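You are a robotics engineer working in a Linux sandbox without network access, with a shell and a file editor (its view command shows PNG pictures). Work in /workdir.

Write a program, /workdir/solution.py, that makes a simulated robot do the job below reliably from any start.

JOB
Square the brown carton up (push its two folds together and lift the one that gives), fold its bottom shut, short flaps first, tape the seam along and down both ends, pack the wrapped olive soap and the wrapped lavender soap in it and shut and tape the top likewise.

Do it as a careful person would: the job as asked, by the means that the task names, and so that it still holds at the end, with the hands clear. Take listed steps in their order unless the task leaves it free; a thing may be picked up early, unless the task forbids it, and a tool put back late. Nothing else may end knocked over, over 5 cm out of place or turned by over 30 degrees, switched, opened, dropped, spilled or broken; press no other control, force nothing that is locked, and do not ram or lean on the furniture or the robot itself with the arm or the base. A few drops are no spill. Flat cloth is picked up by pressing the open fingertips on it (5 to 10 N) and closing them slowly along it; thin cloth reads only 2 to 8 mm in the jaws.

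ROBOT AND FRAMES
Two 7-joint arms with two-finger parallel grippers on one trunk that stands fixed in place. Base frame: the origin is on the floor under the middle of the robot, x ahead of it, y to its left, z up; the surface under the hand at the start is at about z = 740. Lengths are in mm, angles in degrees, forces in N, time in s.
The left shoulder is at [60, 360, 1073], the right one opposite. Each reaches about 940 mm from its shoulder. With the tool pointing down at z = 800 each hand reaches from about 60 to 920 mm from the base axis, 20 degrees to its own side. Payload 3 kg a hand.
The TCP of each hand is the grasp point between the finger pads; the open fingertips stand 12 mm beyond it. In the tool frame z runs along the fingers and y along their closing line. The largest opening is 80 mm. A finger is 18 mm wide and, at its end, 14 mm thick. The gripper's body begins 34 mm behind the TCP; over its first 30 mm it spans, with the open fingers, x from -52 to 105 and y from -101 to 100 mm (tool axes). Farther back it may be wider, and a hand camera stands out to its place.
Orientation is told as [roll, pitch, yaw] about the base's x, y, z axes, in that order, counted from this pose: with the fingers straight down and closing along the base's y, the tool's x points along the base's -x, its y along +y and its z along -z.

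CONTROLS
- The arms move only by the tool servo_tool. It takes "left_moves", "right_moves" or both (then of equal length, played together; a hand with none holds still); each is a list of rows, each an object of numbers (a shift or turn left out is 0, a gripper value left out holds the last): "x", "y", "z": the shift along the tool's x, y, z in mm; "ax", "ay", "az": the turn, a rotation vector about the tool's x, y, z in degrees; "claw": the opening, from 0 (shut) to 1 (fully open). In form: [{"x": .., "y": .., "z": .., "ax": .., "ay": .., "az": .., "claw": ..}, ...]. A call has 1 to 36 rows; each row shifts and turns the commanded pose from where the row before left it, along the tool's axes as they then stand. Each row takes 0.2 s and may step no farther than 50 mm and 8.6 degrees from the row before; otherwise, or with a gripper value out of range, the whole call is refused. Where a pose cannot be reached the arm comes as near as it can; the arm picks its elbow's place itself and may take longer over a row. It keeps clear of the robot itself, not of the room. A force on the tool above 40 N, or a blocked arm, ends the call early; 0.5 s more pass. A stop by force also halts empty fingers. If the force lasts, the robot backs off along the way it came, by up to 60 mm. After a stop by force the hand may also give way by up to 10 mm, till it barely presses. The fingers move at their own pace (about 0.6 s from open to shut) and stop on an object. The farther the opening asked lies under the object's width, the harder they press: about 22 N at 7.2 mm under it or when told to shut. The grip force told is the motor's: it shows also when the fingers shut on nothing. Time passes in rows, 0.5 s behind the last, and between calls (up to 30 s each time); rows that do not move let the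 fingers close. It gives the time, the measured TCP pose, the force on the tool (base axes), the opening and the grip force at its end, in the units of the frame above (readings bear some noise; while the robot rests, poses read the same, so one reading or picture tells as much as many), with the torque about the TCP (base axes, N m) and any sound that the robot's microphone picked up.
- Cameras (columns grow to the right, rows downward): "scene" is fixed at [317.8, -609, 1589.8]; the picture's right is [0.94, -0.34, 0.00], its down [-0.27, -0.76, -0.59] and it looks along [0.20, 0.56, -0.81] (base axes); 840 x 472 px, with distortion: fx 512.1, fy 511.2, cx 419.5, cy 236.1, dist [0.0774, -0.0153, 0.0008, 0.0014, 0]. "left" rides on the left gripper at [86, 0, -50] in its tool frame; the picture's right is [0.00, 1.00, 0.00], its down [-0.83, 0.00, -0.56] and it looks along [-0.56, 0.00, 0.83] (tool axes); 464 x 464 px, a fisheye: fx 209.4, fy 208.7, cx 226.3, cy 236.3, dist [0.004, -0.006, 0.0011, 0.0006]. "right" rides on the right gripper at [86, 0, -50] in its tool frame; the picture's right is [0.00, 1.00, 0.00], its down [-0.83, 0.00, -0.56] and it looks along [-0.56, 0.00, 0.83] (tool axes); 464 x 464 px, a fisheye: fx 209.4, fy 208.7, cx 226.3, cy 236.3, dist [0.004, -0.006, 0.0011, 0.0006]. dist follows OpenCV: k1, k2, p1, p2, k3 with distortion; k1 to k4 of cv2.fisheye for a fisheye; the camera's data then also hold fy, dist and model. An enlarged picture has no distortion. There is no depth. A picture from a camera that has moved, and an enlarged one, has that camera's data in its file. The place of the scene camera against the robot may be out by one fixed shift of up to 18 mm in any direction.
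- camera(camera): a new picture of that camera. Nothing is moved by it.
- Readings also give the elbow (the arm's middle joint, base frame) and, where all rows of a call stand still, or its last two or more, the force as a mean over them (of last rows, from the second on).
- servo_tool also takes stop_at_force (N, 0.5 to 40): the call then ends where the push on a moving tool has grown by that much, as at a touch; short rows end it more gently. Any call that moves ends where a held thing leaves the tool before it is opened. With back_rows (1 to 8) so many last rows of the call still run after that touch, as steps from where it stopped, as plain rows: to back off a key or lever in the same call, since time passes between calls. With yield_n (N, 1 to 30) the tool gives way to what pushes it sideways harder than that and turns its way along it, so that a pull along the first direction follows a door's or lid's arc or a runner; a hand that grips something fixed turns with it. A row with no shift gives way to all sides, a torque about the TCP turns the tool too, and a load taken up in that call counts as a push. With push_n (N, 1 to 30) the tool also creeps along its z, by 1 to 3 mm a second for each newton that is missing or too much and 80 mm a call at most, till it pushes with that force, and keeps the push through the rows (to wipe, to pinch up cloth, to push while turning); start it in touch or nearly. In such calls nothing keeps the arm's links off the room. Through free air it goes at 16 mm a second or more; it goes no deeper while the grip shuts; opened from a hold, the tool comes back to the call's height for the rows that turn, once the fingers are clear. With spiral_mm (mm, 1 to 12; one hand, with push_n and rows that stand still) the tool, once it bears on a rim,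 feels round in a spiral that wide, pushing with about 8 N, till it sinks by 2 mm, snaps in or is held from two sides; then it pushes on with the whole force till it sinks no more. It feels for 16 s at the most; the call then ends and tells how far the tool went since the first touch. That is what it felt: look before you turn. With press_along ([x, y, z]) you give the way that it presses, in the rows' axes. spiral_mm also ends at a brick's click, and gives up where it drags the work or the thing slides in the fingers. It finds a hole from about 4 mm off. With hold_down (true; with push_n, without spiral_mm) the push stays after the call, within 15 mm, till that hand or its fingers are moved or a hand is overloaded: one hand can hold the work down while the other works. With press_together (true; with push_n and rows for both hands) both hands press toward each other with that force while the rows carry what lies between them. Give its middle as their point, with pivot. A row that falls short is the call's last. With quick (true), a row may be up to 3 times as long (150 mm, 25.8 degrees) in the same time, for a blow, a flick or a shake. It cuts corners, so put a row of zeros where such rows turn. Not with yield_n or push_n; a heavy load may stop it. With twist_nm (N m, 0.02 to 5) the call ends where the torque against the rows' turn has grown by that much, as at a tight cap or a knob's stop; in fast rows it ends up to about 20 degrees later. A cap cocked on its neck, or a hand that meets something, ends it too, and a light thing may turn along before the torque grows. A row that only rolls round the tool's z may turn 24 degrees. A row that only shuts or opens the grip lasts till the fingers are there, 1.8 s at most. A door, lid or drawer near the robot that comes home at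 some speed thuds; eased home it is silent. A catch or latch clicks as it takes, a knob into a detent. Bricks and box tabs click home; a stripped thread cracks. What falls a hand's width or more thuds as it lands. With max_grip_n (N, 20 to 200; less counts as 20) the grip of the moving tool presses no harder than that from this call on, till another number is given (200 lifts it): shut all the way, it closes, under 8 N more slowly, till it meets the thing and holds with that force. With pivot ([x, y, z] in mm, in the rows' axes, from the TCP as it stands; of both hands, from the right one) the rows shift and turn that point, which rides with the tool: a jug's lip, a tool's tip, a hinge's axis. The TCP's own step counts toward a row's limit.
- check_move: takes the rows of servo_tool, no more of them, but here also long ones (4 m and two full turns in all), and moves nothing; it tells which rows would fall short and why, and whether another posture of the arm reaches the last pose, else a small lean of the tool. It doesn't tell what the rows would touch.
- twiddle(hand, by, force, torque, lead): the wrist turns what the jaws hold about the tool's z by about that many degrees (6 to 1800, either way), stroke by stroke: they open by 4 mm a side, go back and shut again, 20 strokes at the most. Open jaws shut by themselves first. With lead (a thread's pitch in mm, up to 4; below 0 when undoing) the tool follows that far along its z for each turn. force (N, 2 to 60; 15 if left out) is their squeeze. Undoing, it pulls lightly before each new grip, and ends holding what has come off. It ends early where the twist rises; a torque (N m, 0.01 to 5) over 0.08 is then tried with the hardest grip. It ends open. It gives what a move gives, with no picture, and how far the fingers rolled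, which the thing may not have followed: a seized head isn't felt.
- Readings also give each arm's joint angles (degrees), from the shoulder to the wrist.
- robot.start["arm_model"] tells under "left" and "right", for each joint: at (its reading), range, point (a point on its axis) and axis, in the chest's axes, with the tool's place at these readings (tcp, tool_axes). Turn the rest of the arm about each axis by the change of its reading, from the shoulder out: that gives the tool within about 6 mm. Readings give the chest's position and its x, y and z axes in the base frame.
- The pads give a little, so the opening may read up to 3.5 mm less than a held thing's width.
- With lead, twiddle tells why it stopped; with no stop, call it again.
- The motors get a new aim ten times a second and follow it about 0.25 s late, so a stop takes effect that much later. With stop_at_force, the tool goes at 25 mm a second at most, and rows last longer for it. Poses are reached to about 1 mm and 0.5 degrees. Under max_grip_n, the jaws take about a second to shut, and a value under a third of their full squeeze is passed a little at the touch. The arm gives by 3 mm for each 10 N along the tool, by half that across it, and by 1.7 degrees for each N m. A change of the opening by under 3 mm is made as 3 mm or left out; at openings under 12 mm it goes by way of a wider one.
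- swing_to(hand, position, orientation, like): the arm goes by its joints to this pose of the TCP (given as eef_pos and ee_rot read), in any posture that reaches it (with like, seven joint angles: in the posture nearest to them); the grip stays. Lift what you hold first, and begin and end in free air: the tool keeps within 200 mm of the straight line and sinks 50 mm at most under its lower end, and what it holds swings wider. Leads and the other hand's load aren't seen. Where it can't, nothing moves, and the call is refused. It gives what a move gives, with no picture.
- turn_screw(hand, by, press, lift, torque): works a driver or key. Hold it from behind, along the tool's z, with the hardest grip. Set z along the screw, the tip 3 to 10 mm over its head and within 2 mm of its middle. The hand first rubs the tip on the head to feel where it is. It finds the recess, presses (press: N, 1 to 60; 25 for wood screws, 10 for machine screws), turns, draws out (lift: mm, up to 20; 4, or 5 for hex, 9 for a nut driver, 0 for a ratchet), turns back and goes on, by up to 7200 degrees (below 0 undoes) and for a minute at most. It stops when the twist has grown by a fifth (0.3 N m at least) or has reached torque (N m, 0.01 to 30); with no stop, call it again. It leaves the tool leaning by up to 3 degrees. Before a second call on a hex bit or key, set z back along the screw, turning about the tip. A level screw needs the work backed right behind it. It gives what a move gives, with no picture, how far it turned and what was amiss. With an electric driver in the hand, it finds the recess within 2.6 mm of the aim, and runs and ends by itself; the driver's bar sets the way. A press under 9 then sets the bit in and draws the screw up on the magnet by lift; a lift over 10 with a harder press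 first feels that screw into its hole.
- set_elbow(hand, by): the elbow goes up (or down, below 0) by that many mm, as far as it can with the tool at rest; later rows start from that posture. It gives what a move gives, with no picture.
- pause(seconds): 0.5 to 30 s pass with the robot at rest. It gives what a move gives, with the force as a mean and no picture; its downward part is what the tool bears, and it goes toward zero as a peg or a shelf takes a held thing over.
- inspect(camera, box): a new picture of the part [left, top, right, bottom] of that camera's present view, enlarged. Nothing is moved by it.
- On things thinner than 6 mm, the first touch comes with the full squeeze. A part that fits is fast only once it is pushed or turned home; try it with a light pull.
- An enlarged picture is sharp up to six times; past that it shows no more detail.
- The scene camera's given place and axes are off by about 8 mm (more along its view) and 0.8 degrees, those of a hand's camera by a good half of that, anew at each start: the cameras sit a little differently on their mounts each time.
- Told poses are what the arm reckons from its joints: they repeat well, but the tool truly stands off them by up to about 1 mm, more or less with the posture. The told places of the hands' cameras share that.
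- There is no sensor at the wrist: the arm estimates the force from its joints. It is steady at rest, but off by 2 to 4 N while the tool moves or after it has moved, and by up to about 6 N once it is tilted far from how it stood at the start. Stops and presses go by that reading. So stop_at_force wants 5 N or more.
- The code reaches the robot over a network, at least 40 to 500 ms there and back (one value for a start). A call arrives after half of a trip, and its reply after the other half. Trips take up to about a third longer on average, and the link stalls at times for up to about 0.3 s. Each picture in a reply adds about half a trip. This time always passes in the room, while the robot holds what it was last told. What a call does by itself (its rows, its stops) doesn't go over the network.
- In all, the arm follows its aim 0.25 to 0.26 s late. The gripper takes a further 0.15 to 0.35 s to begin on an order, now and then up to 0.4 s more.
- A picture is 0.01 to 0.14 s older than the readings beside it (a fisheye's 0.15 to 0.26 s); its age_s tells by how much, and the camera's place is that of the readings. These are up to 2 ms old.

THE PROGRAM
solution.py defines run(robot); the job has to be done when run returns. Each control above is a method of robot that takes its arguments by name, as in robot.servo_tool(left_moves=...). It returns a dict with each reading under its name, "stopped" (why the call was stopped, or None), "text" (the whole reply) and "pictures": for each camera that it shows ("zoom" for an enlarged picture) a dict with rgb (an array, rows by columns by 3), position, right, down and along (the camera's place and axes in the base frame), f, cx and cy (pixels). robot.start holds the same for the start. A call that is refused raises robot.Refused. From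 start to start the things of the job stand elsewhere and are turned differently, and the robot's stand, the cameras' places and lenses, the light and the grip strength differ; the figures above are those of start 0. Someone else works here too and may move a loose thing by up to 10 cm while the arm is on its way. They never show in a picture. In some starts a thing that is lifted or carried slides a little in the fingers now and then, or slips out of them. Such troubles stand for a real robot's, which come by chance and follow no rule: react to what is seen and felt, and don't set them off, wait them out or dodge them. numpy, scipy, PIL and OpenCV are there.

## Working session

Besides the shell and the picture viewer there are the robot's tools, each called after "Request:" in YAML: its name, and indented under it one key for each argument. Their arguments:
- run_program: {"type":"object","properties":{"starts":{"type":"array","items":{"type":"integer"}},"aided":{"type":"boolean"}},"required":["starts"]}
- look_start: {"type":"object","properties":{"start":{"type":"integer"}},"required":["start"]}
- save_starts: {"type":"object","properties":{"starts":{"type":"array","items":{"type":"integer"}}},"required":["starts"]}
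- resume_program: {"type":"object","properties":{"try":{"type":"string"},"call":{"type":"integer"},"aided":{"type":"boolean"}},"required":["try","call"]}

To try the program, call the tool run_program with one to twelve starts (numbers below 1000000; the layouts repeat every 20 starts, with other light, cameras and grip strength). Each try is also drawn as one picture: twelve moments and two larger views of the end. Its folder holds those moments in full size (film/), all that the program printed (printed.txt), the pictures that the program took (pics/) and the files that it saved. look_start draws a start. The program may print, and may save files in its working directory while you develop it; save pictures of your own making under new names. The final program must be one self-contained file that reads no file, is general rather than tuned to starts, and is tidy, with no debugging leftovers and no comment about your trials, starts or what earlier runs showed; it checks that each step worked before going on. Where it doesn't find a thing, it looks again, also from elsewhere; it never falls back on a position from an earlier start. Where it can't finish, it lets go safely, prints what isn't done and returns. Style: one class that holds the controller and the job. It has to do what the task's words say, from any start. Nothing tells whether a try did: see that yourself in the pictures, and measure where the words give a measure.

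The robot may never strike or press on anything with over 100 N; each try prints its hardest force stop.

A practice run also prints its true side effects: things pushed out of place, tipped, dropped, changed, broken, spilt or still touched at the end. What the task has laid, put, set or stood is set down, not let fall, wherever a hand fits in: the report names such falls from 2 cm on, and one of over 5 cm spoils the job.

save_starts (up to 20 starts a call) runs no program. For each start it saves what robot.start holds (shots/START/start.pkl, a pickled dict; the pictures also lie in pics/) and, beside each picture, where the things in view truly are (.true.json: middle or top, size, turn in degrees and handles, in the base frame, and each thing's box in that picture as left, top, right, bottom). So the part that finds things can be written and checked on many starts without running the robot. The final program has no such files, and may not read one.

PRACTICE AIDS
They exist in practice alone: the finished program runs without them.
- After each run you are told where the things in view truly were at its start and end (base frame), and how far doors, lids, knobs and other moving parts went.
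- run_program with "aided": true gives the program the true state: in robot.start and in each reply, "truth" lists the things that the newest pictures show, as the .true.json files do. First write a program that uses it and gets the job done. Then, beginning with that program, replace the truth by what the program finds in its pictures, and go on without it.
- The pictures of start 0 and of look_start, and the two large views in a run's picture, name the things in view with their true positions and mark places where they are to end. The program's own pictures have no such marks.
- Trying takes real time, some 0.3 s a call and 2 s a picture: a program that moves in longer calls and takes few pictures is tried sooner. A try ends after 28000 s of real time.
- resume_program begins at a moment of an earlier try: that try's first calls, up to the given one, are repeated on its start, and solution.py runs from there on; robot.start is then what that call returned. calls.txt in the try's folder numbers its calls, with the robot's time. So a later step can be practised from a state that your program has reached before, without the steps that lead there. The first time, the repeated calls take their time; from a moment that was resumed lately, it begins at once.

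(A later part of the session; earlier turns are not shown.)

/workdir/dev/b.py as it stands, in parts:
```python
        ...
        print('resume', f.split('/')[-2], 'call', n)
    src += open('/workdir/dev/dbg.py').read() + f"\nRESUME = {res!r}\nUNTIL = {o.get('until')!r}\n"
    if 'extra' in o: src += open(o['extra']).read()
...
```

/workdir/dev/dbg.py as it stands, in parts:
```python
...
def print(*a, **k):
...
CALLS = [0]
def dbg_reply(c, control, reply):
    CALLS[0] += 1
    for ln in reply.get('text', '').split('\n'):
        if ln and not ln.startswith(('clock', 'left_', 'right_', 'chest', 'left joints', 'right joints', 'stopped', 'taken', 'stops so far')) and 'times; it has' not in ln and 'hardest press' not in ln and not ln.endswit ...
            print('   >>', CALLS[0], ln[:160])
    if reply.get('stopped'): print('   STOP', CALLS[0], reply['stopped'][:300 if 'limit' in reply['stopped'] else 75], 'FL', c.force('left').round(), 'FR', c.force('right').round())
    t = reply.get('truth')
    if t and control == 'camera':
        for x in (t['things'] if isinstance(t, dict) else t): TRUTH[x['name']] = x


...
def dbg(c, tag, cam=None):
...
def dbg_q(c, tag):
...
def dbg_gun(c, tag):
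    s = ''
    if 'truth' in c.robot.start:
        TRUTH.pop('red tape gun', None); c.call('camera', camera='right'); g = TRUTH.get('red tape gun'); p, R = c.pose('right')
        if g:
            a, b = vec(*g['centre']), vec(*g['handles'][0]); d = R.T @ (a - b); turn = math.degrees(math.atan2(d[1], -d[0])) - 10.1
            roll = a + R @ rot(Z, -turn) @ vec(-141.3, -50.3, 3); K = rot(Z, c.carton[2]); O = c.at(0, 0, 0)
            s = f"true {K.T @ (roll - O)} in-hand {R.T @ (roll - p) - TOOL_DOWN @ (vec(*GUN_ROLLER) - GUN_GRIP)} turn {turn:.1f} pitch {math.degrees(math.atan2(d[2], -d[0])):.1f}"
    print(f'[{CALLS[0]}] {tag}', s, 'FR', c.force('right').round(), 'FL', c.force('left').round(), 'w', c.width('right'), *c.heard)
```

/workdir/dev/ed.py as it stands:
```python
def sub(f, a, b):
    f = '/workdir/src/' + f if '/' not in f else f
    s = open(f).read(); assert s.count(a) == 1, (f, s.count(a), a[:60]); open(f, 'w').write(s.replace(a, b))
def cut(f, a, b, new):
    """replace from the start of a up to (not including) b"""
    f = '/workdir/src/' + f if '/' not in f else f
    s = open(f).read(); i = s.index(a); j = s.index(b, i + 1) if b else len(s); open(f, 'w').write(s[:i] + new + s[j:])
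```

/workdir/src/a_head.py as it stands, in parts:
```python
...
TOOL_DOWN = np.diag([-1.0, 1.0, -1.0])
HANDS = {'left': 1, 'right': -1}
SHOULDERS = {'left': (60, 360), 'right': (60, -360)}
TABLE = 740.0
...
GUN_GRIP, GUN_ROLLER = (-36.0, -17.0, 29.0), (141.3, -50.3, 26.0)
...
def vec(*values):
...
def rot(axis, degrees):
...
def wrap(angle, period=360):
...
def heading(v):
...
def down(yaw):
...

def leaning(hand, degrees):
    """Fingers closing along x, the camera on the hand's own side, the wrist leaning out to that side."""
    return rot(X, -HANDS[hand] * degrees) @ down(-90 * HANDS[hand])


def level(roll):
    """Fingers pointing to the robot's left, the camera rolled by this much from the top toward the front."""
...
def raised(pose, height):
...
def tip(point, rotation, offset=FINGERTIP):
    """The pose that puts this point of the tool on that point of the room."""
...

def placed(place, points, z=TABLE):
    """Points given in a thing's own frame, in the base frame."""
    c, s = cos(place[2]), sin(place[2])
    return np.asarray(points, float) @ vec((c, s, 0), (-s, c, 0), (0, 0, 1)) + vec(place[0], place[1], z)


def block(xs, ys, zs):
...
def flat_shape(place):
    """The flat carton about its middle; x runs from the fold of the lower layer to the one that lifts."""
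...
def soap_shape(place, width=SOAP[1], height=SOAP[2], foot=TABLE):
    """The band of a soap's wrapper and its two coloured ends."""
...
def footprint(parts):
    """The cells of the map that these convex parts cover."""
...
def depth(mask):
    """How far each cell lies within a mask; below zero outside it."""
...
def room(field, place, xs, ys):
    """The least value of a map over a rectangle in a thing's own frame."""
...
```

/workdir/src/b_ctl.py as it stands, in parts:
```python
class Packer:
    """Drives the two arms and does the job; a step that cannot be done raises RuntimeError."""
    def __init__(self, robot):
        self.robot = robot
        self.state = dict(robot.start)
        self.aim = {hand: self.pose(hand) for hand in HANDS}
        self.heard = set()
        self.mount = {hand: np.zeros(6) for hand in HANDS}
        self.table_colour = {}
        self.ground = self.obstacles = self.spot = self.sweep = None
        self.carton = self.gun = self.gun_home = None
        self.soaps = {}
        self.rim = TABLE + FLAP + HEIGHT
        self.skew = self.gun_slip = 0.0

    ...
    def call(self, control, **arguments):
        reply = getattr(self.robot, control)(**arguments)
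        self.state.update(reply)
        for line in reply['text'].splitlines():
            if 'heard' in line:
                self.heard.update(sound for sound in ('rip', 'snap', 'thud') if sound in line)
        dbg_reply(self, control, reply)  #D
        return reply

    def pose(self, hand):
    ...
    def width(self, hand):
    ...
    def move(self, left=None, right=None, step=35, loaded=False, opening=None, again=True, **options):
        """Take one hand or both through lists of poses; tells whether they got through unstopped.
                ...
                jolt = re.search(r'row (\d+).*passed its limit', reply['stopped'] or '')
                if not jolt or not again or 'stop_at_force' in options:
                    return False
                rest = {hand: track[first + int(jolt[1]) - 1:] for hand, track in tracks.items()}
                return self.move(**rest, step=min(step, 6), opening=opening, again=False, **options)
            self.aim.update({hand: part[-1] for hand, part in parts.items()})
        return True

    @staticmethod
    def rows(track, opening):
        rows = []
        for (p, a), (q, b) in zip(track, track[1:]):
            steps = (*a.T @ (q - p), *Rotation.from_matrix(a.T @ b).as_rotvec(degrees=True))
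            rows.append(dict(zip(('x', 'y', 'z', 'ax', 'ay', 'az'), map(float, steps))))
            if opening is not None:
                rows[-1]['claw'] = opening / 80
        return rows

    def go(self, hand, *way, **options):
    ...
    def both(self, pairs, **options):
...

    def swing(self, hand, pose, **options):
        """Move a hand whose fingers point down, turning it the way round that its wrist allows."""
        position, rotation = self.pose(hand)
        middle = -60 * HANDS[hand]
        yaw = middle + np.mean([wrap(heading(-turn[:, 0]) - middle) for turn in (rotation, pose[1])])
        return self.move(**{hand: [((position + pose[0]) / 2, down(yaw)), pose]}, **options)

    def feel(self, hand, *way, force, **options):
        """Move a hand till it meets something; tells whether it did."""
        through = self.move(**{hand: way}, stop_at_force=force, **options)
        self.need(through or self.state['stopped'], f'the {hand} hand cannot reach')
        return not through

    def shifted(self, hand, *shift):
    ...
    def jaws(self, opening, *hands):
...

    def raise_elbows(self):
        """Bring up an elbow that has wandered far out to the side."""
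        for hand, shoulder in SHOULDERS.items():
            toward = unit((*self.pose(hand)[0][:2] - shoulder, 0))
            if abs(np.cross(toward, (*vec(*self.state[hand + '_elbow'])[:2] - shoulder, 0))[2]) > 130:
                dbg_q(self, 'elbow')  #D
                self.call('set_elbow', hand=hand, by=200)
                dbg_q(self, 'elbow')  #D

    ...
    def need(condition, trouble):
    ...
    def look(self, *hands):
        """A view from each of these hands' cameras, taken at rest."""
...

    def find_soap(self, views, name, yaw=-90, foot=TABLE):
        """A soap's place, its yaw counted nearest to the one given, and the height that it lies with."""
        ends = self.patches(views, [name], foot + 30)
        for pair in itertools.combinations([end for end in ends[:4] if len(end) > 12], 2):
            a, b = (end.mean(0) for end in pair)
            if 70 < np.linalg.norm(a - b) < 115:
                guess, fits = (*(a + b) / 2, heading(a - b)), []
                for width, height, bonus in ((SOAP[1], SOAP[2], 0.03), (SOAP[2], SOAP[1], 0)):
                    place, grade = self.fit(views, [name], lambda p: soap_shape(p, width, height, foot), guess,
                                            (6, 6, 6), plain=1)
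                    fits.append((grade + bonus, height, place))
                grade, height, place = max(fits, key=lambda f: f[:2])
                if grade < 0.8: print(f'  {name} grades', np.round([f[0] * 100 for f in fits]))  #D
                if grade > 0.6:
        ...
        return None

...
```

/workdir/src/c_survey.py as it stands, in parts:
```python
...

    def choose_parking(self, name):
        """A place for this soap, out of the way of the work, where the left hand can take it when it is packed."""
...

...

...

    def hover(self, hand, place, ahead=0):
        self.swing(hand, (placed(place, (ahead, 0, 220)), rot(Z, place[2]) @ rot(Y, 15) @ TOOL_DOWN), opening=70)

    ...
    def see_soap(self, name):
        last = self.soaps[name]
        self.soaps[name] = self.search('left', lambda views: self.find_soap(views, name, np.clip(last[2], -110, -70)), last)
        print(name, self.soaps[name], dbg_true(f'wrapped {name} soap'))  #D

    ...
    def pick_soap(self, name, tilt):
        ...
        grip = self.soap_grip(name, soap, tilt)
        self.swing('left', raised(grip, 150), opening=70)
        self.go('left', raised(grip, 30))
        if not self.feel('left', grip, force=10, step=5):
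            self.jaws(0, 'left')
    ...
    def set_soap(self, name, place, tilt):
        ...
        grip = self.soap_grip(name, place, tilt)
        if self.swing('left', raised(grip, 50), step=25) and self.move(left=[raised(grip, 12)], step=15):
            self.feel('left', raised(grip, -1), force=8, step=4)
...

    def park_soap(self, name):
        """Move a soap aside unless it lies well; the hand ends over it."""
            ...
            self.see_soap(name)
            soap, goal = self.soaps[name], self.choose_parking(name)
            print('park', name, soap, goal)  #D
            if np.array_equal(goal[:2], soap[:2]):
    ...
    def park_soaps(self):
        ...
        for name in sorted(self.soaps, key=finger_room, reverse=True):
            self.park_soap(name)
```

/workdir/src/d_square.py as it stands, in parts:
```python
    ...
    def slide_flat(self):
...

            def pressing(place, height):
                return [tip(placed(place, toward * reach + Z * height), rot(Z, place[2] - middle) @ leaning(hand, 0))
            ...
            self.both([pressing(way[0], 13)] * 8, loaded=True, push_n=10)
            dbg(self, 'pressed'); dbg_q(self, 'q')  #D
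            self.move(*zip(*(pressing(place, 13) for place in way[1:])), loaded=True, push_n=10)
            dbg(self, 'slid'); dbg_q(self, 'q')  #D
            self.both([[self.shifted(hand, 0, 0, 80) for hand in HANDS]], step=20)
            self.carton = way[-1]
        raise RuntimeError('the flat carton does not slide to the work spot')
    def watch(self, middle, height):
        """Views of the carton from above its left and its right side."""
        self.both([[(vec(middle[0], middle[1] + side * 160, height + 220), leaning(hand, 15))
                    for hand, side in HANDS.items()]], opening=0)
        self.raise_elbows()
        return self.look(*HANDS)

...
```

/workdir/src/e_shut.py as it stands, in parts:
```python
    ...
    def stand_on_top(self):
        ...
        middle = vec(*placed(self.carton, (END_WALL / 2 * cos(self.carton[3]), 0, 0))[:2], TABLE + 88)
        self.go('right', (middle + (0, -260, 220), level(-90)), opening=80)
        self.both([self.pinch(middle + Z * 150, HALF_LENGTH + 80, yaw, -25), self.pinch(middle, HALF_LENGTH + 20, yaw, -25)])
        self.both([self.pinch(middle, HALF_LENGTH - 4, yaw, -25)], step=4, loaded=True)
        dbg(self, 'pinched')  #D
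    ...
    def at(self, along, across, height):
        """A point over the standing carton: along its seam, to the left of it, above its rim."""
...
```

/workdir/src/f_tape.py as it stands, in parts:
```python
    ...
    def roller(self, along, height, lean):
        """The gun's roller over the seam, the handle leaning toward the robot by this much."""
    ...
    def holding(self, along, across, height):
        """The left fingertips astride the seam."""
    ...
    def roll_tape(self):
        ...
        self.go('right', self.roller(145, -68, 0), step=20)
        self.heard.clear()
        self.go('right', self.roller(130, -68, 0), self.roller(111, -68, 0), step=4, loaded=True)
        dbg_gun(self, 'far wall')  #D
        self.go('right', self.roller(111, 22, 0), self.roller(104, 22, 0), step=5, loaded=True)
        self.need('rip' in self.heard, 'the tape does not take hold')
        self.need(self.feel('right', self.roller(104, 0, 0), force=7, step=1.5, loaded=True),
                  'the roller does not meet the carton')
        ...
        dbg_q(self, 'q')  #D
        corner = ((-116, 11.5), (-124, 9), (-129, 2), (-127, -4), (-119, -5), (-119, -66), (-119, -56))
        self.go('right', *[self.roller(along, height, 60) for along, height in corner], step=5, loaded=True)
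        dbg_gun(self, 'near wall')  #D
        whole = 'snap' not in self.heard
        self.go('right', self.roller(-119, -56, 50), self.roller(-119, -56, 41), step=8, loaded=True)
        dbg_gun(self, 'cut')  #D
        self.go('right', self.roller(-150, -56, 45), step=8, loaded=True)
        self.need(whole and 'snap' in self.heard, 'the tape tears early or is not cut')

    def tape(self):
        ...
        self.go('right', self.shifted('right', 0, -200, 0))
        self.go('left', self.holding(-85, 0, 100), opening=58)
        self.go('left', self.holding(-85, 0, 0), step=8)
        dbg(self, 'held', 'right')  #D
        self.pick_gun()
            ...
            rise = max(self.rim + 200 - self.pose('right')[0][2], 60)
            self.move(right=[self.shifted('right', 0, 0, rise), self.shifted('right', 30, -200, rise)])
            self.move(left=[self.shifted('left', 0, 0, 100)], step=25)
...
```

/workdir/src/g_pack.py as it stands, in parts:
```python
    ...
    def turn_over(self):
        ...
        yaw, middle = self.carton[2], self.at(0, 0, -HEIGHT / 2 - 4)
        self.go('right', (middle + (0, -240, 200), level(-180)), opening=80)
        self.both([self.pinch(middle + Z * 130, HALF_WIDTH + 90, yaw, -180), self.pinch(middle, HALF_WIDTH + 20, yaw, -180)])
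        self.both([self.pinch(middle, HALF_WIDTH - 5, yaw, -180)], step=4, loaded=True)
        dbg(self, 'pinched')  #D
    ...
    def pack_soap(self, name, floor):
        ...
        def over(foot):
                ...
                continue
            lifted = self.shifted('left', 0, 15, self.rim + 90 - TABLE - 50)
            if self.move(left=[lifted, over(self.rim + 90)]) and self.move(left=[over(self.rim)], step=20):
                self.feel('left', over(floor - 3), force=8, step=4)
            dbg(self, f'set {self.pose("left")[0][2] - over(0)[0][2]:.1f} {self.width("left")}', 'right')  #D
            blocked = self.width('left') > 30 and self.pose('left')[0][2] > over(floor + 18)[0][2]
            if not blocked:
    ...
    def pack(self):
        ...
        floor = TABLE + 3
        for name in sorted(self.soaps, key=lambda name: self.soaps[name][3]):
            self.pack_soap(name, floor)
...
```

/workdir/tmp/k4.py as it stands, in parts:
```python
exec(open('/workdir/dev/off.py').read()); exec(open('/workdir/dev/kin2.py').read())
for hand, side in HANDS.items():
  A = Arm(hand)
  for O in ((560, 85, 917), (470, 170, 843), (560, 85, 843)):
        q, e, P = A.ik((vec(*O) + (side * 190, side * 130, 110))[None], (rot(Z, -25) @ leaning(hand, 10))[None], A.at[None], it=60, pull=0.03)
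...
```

```bash
cd /workdir
cat > tmp/e.py <<'E'
exec(open('/workdir/dev/ed.py').read())
cut('b_ctl.py', "    def swing(self", "    def feel(", '''    def glide(self, hand, pose, **options):
        """Move a hand whose fingers point down, turning it the way round that its wrist allows."""
        position, rotation = self.pose(hand)
        yaw = (wrist_yaw(hand, rotation) + wrist_yaw(hand, pose[1])) / 2
        return self.move(**{hand: [((position + pose[0]) / 2, down(yaw)), pose]}, **options)

    def swing(self, hand, pose, elbow_out=0):
        """Go through free air by the joints, into the posture with the elbow up, or that many degrees out."""
        side, bearing = HANDS[hand], heading(pose[0][:2] - SHOULDERS[hand])
        like = [-side * bearing - elbow_out, 15, elbow_out, 120, 0, 55, side * (wrist_yaw(hand, pose[1]) - bearing)]
        angles = Rotation.from_matrix(pose[1] @ TOOL_DOWN).as_euler('xyz', degrees=True)
        for _ in range(2):
            try:
                return not self.call('swing_to', hand=hand, position=pose[0].tolist(), orientation=angles.tolist(),
                                     like=like)['stopped']
            except self.robot.Refused as refusal:
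                print('   REFUSED', hand, pose[0], str(refusal)[:200]); dbg_q(self, 'q')  #D
                if not self.glide(hand, pose):
                    return False
        return True

''')
sub('b_ctl.py', "self.robot.Refused as refusal:", "self.robot.Refused:")
sub('b_ctl.py', "str(refusal)[:200]", "str(__import__('sys').exc_info()[1])[:200]")
cut('b_ctl.py', "    def raise_elbows", "    @staticmethod\n    def need", "")
sub('b_ctl.py', "        self.heard = set()", "        self.heard = []")
sub('b_ctl.py', """                self.heard.update(sound for sound in ('rip', 'snap', 'thud') if sound in line)""", """                self.heard += re.findall(r'\\b(?:rip|snap)\\b', line)""")
sub('a_head.py', "def leaning(", '''def wrist_yaw(hand, rotation):
    """The yaw of a hand whose fingers point down, counted within the turn that its wrist can make."""
    return wrap(heading(-rotation[:, 0]) + 60 * HANDS[hand]) - 60 * HANDS[hand]


def leaning(''')
sub('c_survey.py', """        self.swing(hand, (placed(place, (ahead, 0, 220)), rot(Z, place[2]) @ rot(Y, 15) @ TOOL_DOWN), opening=70)""",
 """        self.swing(hand, (placed(place, (ahead, 0, 220)), rot(Z, place[2]) @ rot(Y, 15) @ TOOL_DOWN))""")
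sub('c_survey.py', """        self.swing('left', raised(grip, 150), opening=70)
        self.go('left', raised(grip, 30))
""", """        self.swing('left', raised(grip, 200))
        self.go('left', raised(grip, 30), opening=70)
""")
sub('c_survey.py', "if self.swing('left', raised(grip, 50), step=25)", "if self.glide('left', raised(grip, 50), step=25)")
cut('c_survey.py', "    def choose_parking", "    def hover", '''    def choose_parking(self, name, packing):
        """A place for this soap: out of the way of the work, and where the tilted left hand can take it to pack it.

        The first must hold till the soap is packed, the second only when it is.
        """
        soap = self.soaps[name][:3]
        others = [part for key, place in self.soaps.items() if key != name for part in soap_shape(place)]
        zones = (((-140, 140), (-280, 140)), ((-55, 55), (0, 290)), ((-260, 260), (-60, 60)))
        parts = [placed(self.spot, block(xs, ys, [0])) for xs, ys in zones]
        parts += [np.vstack(flat_shape(place)) for place in self.sweep]
        idle, beside = depth(1 - footprint(parts)), depth(1 - footprint(others))
        around = depth(1 - footprint([placed(self.carton if packing else self.spot, block((-115, 115), (-127, 127), [0]))]))

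        def merit(place):
            wrist = placed(place, (150, 0, 0))[:2]
            reach, wrist_reach = np.linalg.norm(vec(place[:2], wrist) - SHOULDERS['left'], axis=1)
            lack = min(room(self.ground, place, (-60, 60), (-26, 26)) - 12, room(beside, place, (-60, 60), (-55, 55)) - 10,
                       room(self.obstacles, place, (-130, 70), (-105, 105)) - 25, 740 - reach, reach - 345, 0)
            in_the_way = min(room(idle, place, (-60, 60), (-26, 26)) - 10, 0)
            awkward = min(room(around, place, (-130, 180), (-90, 90)) - 10, 770 - wrist_reach, wrist_reach - reach - 40,
                          room(self.obstacles, place, (0, 180), (-105, 105)) - 25, wrist[1] - self.spot[1] - 190, 0)
            lack += awkward if packing else in_the_way + max(awkward, -10) / 2
            return 20 * lack - 0.3 * np.linalg.norm(place[:2] - soap[:2]) + 160 * np.array_equal(place[:2], soap[:2])

        choices = [vec(x, y, yaw) for x in range(380, 800, 15) for y in range(200, 520, 10) for yaw in (-90, -40, 0)]
        self.last_merit = max(map(merit, choices))  #D
        choices += [soap + (0, 0, turn) for turn in (-180, 0, 180) if -160 < soap[2] + turn < 45]
        return max(choices, key=merit)

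''')
sub('c_survey.py', "self.find_soap(views, name, np.clip(last[2], -110, -70))", "self.find_soap(views, name, np.clip(last[2], -70, -45))")
sub('c_survey.py', "    def park_soap(self, name):", "    def park_soap(self, name, packing=False):")
sub('c_survey.py', "self.choose_parking(name)\n", "self.choose_parking(name, packing)\n")
sub('b_ctl.py', "def find_soap(self, views, name, yaw=-90,", "def find_soap(self, views, name, yaw=-60,")
cut('d_square.py', "        self.both([[(vec(middle[0], middle[1] + side * 160", "        return self.look(*HANDS)", '''        for hand, side in HANDS.items():
            self.swing(hand, (vec(middle[0], middle[1] + side * 160, height + 220), leaning(hand, 15)))
''')
cut('d_square.py', "            def pressing(place, height)", "            self.carton = way[-1]", '''            holds = {'left': toward * far, 'right': toward * (far - 210)}
            if np.linalg.norm(placed(way[0], holds['left'])[:2] - SHOULDERS['left']) > 850:
                holds, way = {'right': toward * (far - 40)}, way[:15]

            def pressing(places, height):
                return {hand: [stretched(hand, placed(place, hold + Z * height), rot(Z, place[2] - middle) @ leaning(hand, 0))
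                               for place in places] for hand, hold in holds.items()}

            for height, step in ((150, 35), (30, 35), (13, 4)):
                self.need(self.move(**pressing(way[:1], height), step=step, opening=0), 'the flat carton is out of reach')
            self.move(**pressing([way[0]] * 8, 13), loaded=True, push_n=10)
            dbg(self, 'pressed'); dbg_q(self, 'q')  #D
            self.move(**pressing(way[1:], 13), loaded=True, push_n=10)
            dbg(self, 'slid'); dbg_q(self, 'q')  #D
            self.move(**{hand: [self.shifted(hand, 0, 0, 80)] for hand in holds}, step=20)
''')
sub('a_head.py', "def placed(", '''def stretched(hand, point, rotation):
    """The fingertips on this point, the wrist leaning back toward the shoulder as far as the reach asks."""
    out = vec(*point[:2] - SHOULDERS[hand], 0)
    return tip(point, rot(np.cross(out, Z), np.clip((np.linalg.norm(out) - 760) / 3.5, 0, 20)) @ rotation)


def placed(''')
sub('e_shut.py', """        self.go('right', (middle + (0, -260, 220), level(-90)), opening=80)
""", """        self.go('right', (middle + (0, -260, 220), level(-90)), opening=80)
        self.jaws(0, 'left')
""")
sub('g_pack.py', """level(-180)), opening=80)
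""", """level(-180)), opening=80)
        self.jaws(0, 'left')
""")
sub('g_pack.py', "self.park_soap(name)", "self.park_soap(name, packing=True)")
sub('g_pack.py', """            if self.move(left=[lifted, over(self.rim + 90)]) and self.move(left=[over(self.rim)], step=20):""",
"""            if (self.move(left=[lifted]) and self.swing('left', over(self.rim + 110), elbow_out=35)
                    and self.move(left=[over(self.rim)], step=20)):""")
sub('g_pack.py', "self.rim + 90 - TABLE - 50)", "self.rim + 110 - TABLE - 50)")
sub('g_pack.py', """            blocked = self""", """            dbg_q(self, 'q')  #D
            blocked = self""")
sub('g_pack.py', "key=lambda name: self.soaps[name][3])", "key=lambda name: (self.soaps[name][3], self.soaps[name][0]))")
sub('f_tape.py', """        self.go('right', self.roller(130, -68, 0), self.roller(111, -68, 0), step=4, loaded=True)
        dbg_gun(self, 'far wall')  #D
        self.go('right', self.roller(111, 22, 0), self.roller(104, 22, 0), step=5, loaded=True)
        self.need('rip' in self.heard, 'the tape does not take hold')
""", """        self.go('right', self.roller(130, -66, 0), step=4, loaded=True)
        for press in range(12, 28, 5):
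            self.go('right', self.roller(125 - press, -66, 0), self.roller(125 - press, -52, 0), step=4, loaded=True)
            dbg_gun(self, f'far wall {press}')  #D
            if 'rip' in self.heard:
                break
        self.need('rip' in self.heard, 'the tape does not take hold')
        rim = ((122 - press, -50), (122 - press, -6), (111, 22), (104, 22))
        self.go('right', *[self.roller(along, height, 0) for along, height in rim], step=5, loaded=True)
""")
sub('f_tape.py', "(-119, -5), (-119, -66), (-119, -56))", "(press / 2 - 119, -3), (press / 2 - 119, -60),\n                  (-119, -56))")
sub('f_tape.py', """        whole = 'snap' not in self.heard
""", """        self.heard.clear()
""")
sub('f_tape.py', "self.need(whole and 'snap' in self.heard, 'the tape tears early or is not cut')", "self.need('snap' in self.heard, 'the tape is not cut')")
sub('f_tape.py', "self.move(right=[self.shifted('right', 0, 0, rise), self.shifted('right', 30, -200, rise)])", "self.move(right=[self.shifted('right', 0, -0.6 * rise, rise), self.shifted('right', 30, -250, rise)])")
sub('f_tape.py', """        self.go('left', self.holding(-85, 0, 100), opening=58)
        self.go('left', self.holding(-85, 0, 0), step=8)
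""", """        self.swing('left', self.holding(-85, 0, 140), elbow_out=20)
        self.go('left', self.holding(-85, 0, 70), opening=58)
        self.go('left', self.holding(-85, 0, 0), step=8)
""")
sub('/workdir/dev/dbg.py', "    CALLS[0] += 1\n", """    CALLS[0] += 1
    if control in ('servo_tool', 'swing_to'):
        with open('q.txt', 'a') as f: _b.print(CALLS[0], control[:5], round(c.state['clock'], 1), *[f"{h[0]} {c.pose(h)[0].round().astype(int).tolist()} {np.round(c.state[h + '_joint angles']).astype(int).tolist()} {round(c.width(h))}" for h in HANDS], file=f)
""")
sub('/workdir/dev/dbg.py', " and not ln.endswith('heard: rip')", " and not ln.startswith('heard: rip')")
sub('/workdir/dev/dbg.py', "*c.heard)", "''.join(s[0] for s in c.heard))")
E
python3 tmp/e.py; cat > tmp/x_step.py <<'E'
exec_look = None
_call = Packer.call
def _c(c, control, **a):
    if getattr(c, 'stepping', 0) and control == 'servo_tool' and set(a) == {'right_moves'}:
        for row in a['right_moves']:
            n = len(c.heard); r = _call(c, control, right_moves=[row])
            p, R = c.pose('right'); at = rot(Z, -c.carton[2]) @ (p + R @ TOOL_DOWN @ (vec(*GUN_ROLLER) - GUN_GRIP) - c.at(0, 0, 0))
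            if c.heard[n:]: print('      sound', at[[0, 2]].round(), round(c.state['clock'], 1), c.heard[n:])
            if r['stopped']: break
        return r
    return _call(c, control, **a)
Packer.call = _c
_roll = Packer.roll_tape
def _r(c):
    c.stepping = c.rim < 900
    try: _roll(c)
    finally: c.stepping = 0
Packer.roll_tape = _r
E
cat tmp/x_look.py tmp/x_step.py > tmp/x.py; cat tmp/t4.py; python3 dev/b.py extra=tmp/x.py
```

```text
exec(open('/workdir/dev/off.py').read())
import os
ims=[]
for s in map(int, sys.argv[1:]):
    d={}
    for f in glob.glob(f'/workdir/shots/{s}/pics/*.true.json'):
        t=json.load(open(f)); t=t['things'] if isinstance(t,dict) else t
        d.update({x['name']:x for x in t if 'centre' in x})
    if not all(k in d for k in ('brown carton','red tape gun','leaflet')): continue
    P=lambda n: vec(*d[n]['centre'][:2], d[n]['yaw'])
    c,_=load_run('034'); g=P('red tape gun'); k=P('brown carton'); c.carton=vec(*placed(k,(75,0,0))[:2],k[2])
    c.soaps={n: vec(*P(f'wrapped {n} soap')[:2], wrap(P(f'wrapped {n} soap')[2]+110,180)-110, 40) for n in ('olive','lavender')}
    top=((MAP_X[:,None]>=g[0]-245)&(MAP_Y[None,:]<=g[1]+1010)).astype(np.uint8)
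    L=placed(P('leaflet'),block((-165,165),(-100,300),[0]))
    c.ground, c.obstacles = depth(top), depth(1-footprint([L]+gun_shape(g)))
    t0=time.time(); M=[]; c.spot=c.choose_spot(); c.sweep=[c.carton]
    for _ in range(3): c.sweep+=list(c.route_flat(c.sweep[-1]))
    for n in c.soaps: c.soaps[n]=vec(*c.choose_parking(n),40); M.append(round(c.last_merit))
    print(s, "front", g[0]-245, "left", g[1]+1010, M, c.spot, c.soaps, round(time.time()-t0,1))
```

```bash
cd /workdir; python3 - <<'E'
s = open('tmp/t4.py').read()
s = s[:s.index("    for n in c.soaps: c.soaps[n]=vec(*c.choose_parking")] + '''    for n in c.soaps: c.soaps[n]=vec(*c.choose_parking(n, False),40); M.append(round(c.last_merit))
    first = [v[:3].round().astype(int).tolist() for v in c.soaps.values()]; c.sweep=[]; c.carton=c.spot+(-10,5,3); sec=[]
    for n in sorted(c.soaps, key=lambda n: c.soaps[n][0]):
        p = c.choose_parking(n, True); sec.append('stay' if np.array_equal(p[:2], c.soaps[n][:2]) else p.astype(int).tolist()); M.append(round(c.last_merit)); c.soaps[n]=vec(*c.spot[:2],90,40)
    print(s, "front", g[0]-245, "left", g[1]+1010, M, c.spot, first, sec, round(time.time()-t0,1))
'''
open('tmp/t4.py', 'w').write(s)
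E
nproc; seq 0 19 | xargs -P 6 -n 1 python3 tmp/t4.py | sort -n
```

```text
2
5 front 344.0 left 524.0 [-34, -70, 120, 160] [560.  90.   0.] [[425, 320, 0], [680, 380, -40]] ['stay', 'stay'] 18.6
8 front 244.0 left 374.0 [-85, -98, 120, 155] [550. 100.   0.] [[410, 330, 0], [680, 340, 0]] ['stay', 'stay'] 17.9
12 front 344.0 left 424.0 [-111, -168, 120, -50] [560.  90.   0.] [[425, 320, 0], [770, 200, 0]] ['stay', [665, 330, 0]] 17.1
17 front 344.0 left 474.0 [-66, -84, 120, 160] [560.  90.   0.] [[425, 320, 0], [680, 380, -40]] ['stay', 'stay'] 15.9
19 front 244.0 left 524.0 [-63, -178, 40, -42] [470. 180.   0.] [[605, 410, 0], [680, 280, 0]] ['stay', [665, 420, 0]] 15.0
```

```bash
cd /workdir; cat > tmp/e.py <<'E'
exec(open('/workdir/dev/ed.py').read())
sub('c_survey.py', "self.swing('left', raised(grip, 200))", "self.swing('left', raised(grip, 200), elbow_out=0.7 * tilt)")
sub('c_survey.py', "wrist[1] - self.spot[1] - 190", "wrist[1] - self.spot[1] - 210")
E
python3 tmp/e.py; python3 dev/b.py extra=tmp/x.py; python3 -m pyflakes solution.py 2>&1 | head
```

```text
python3.13: No module named pyflakes
```

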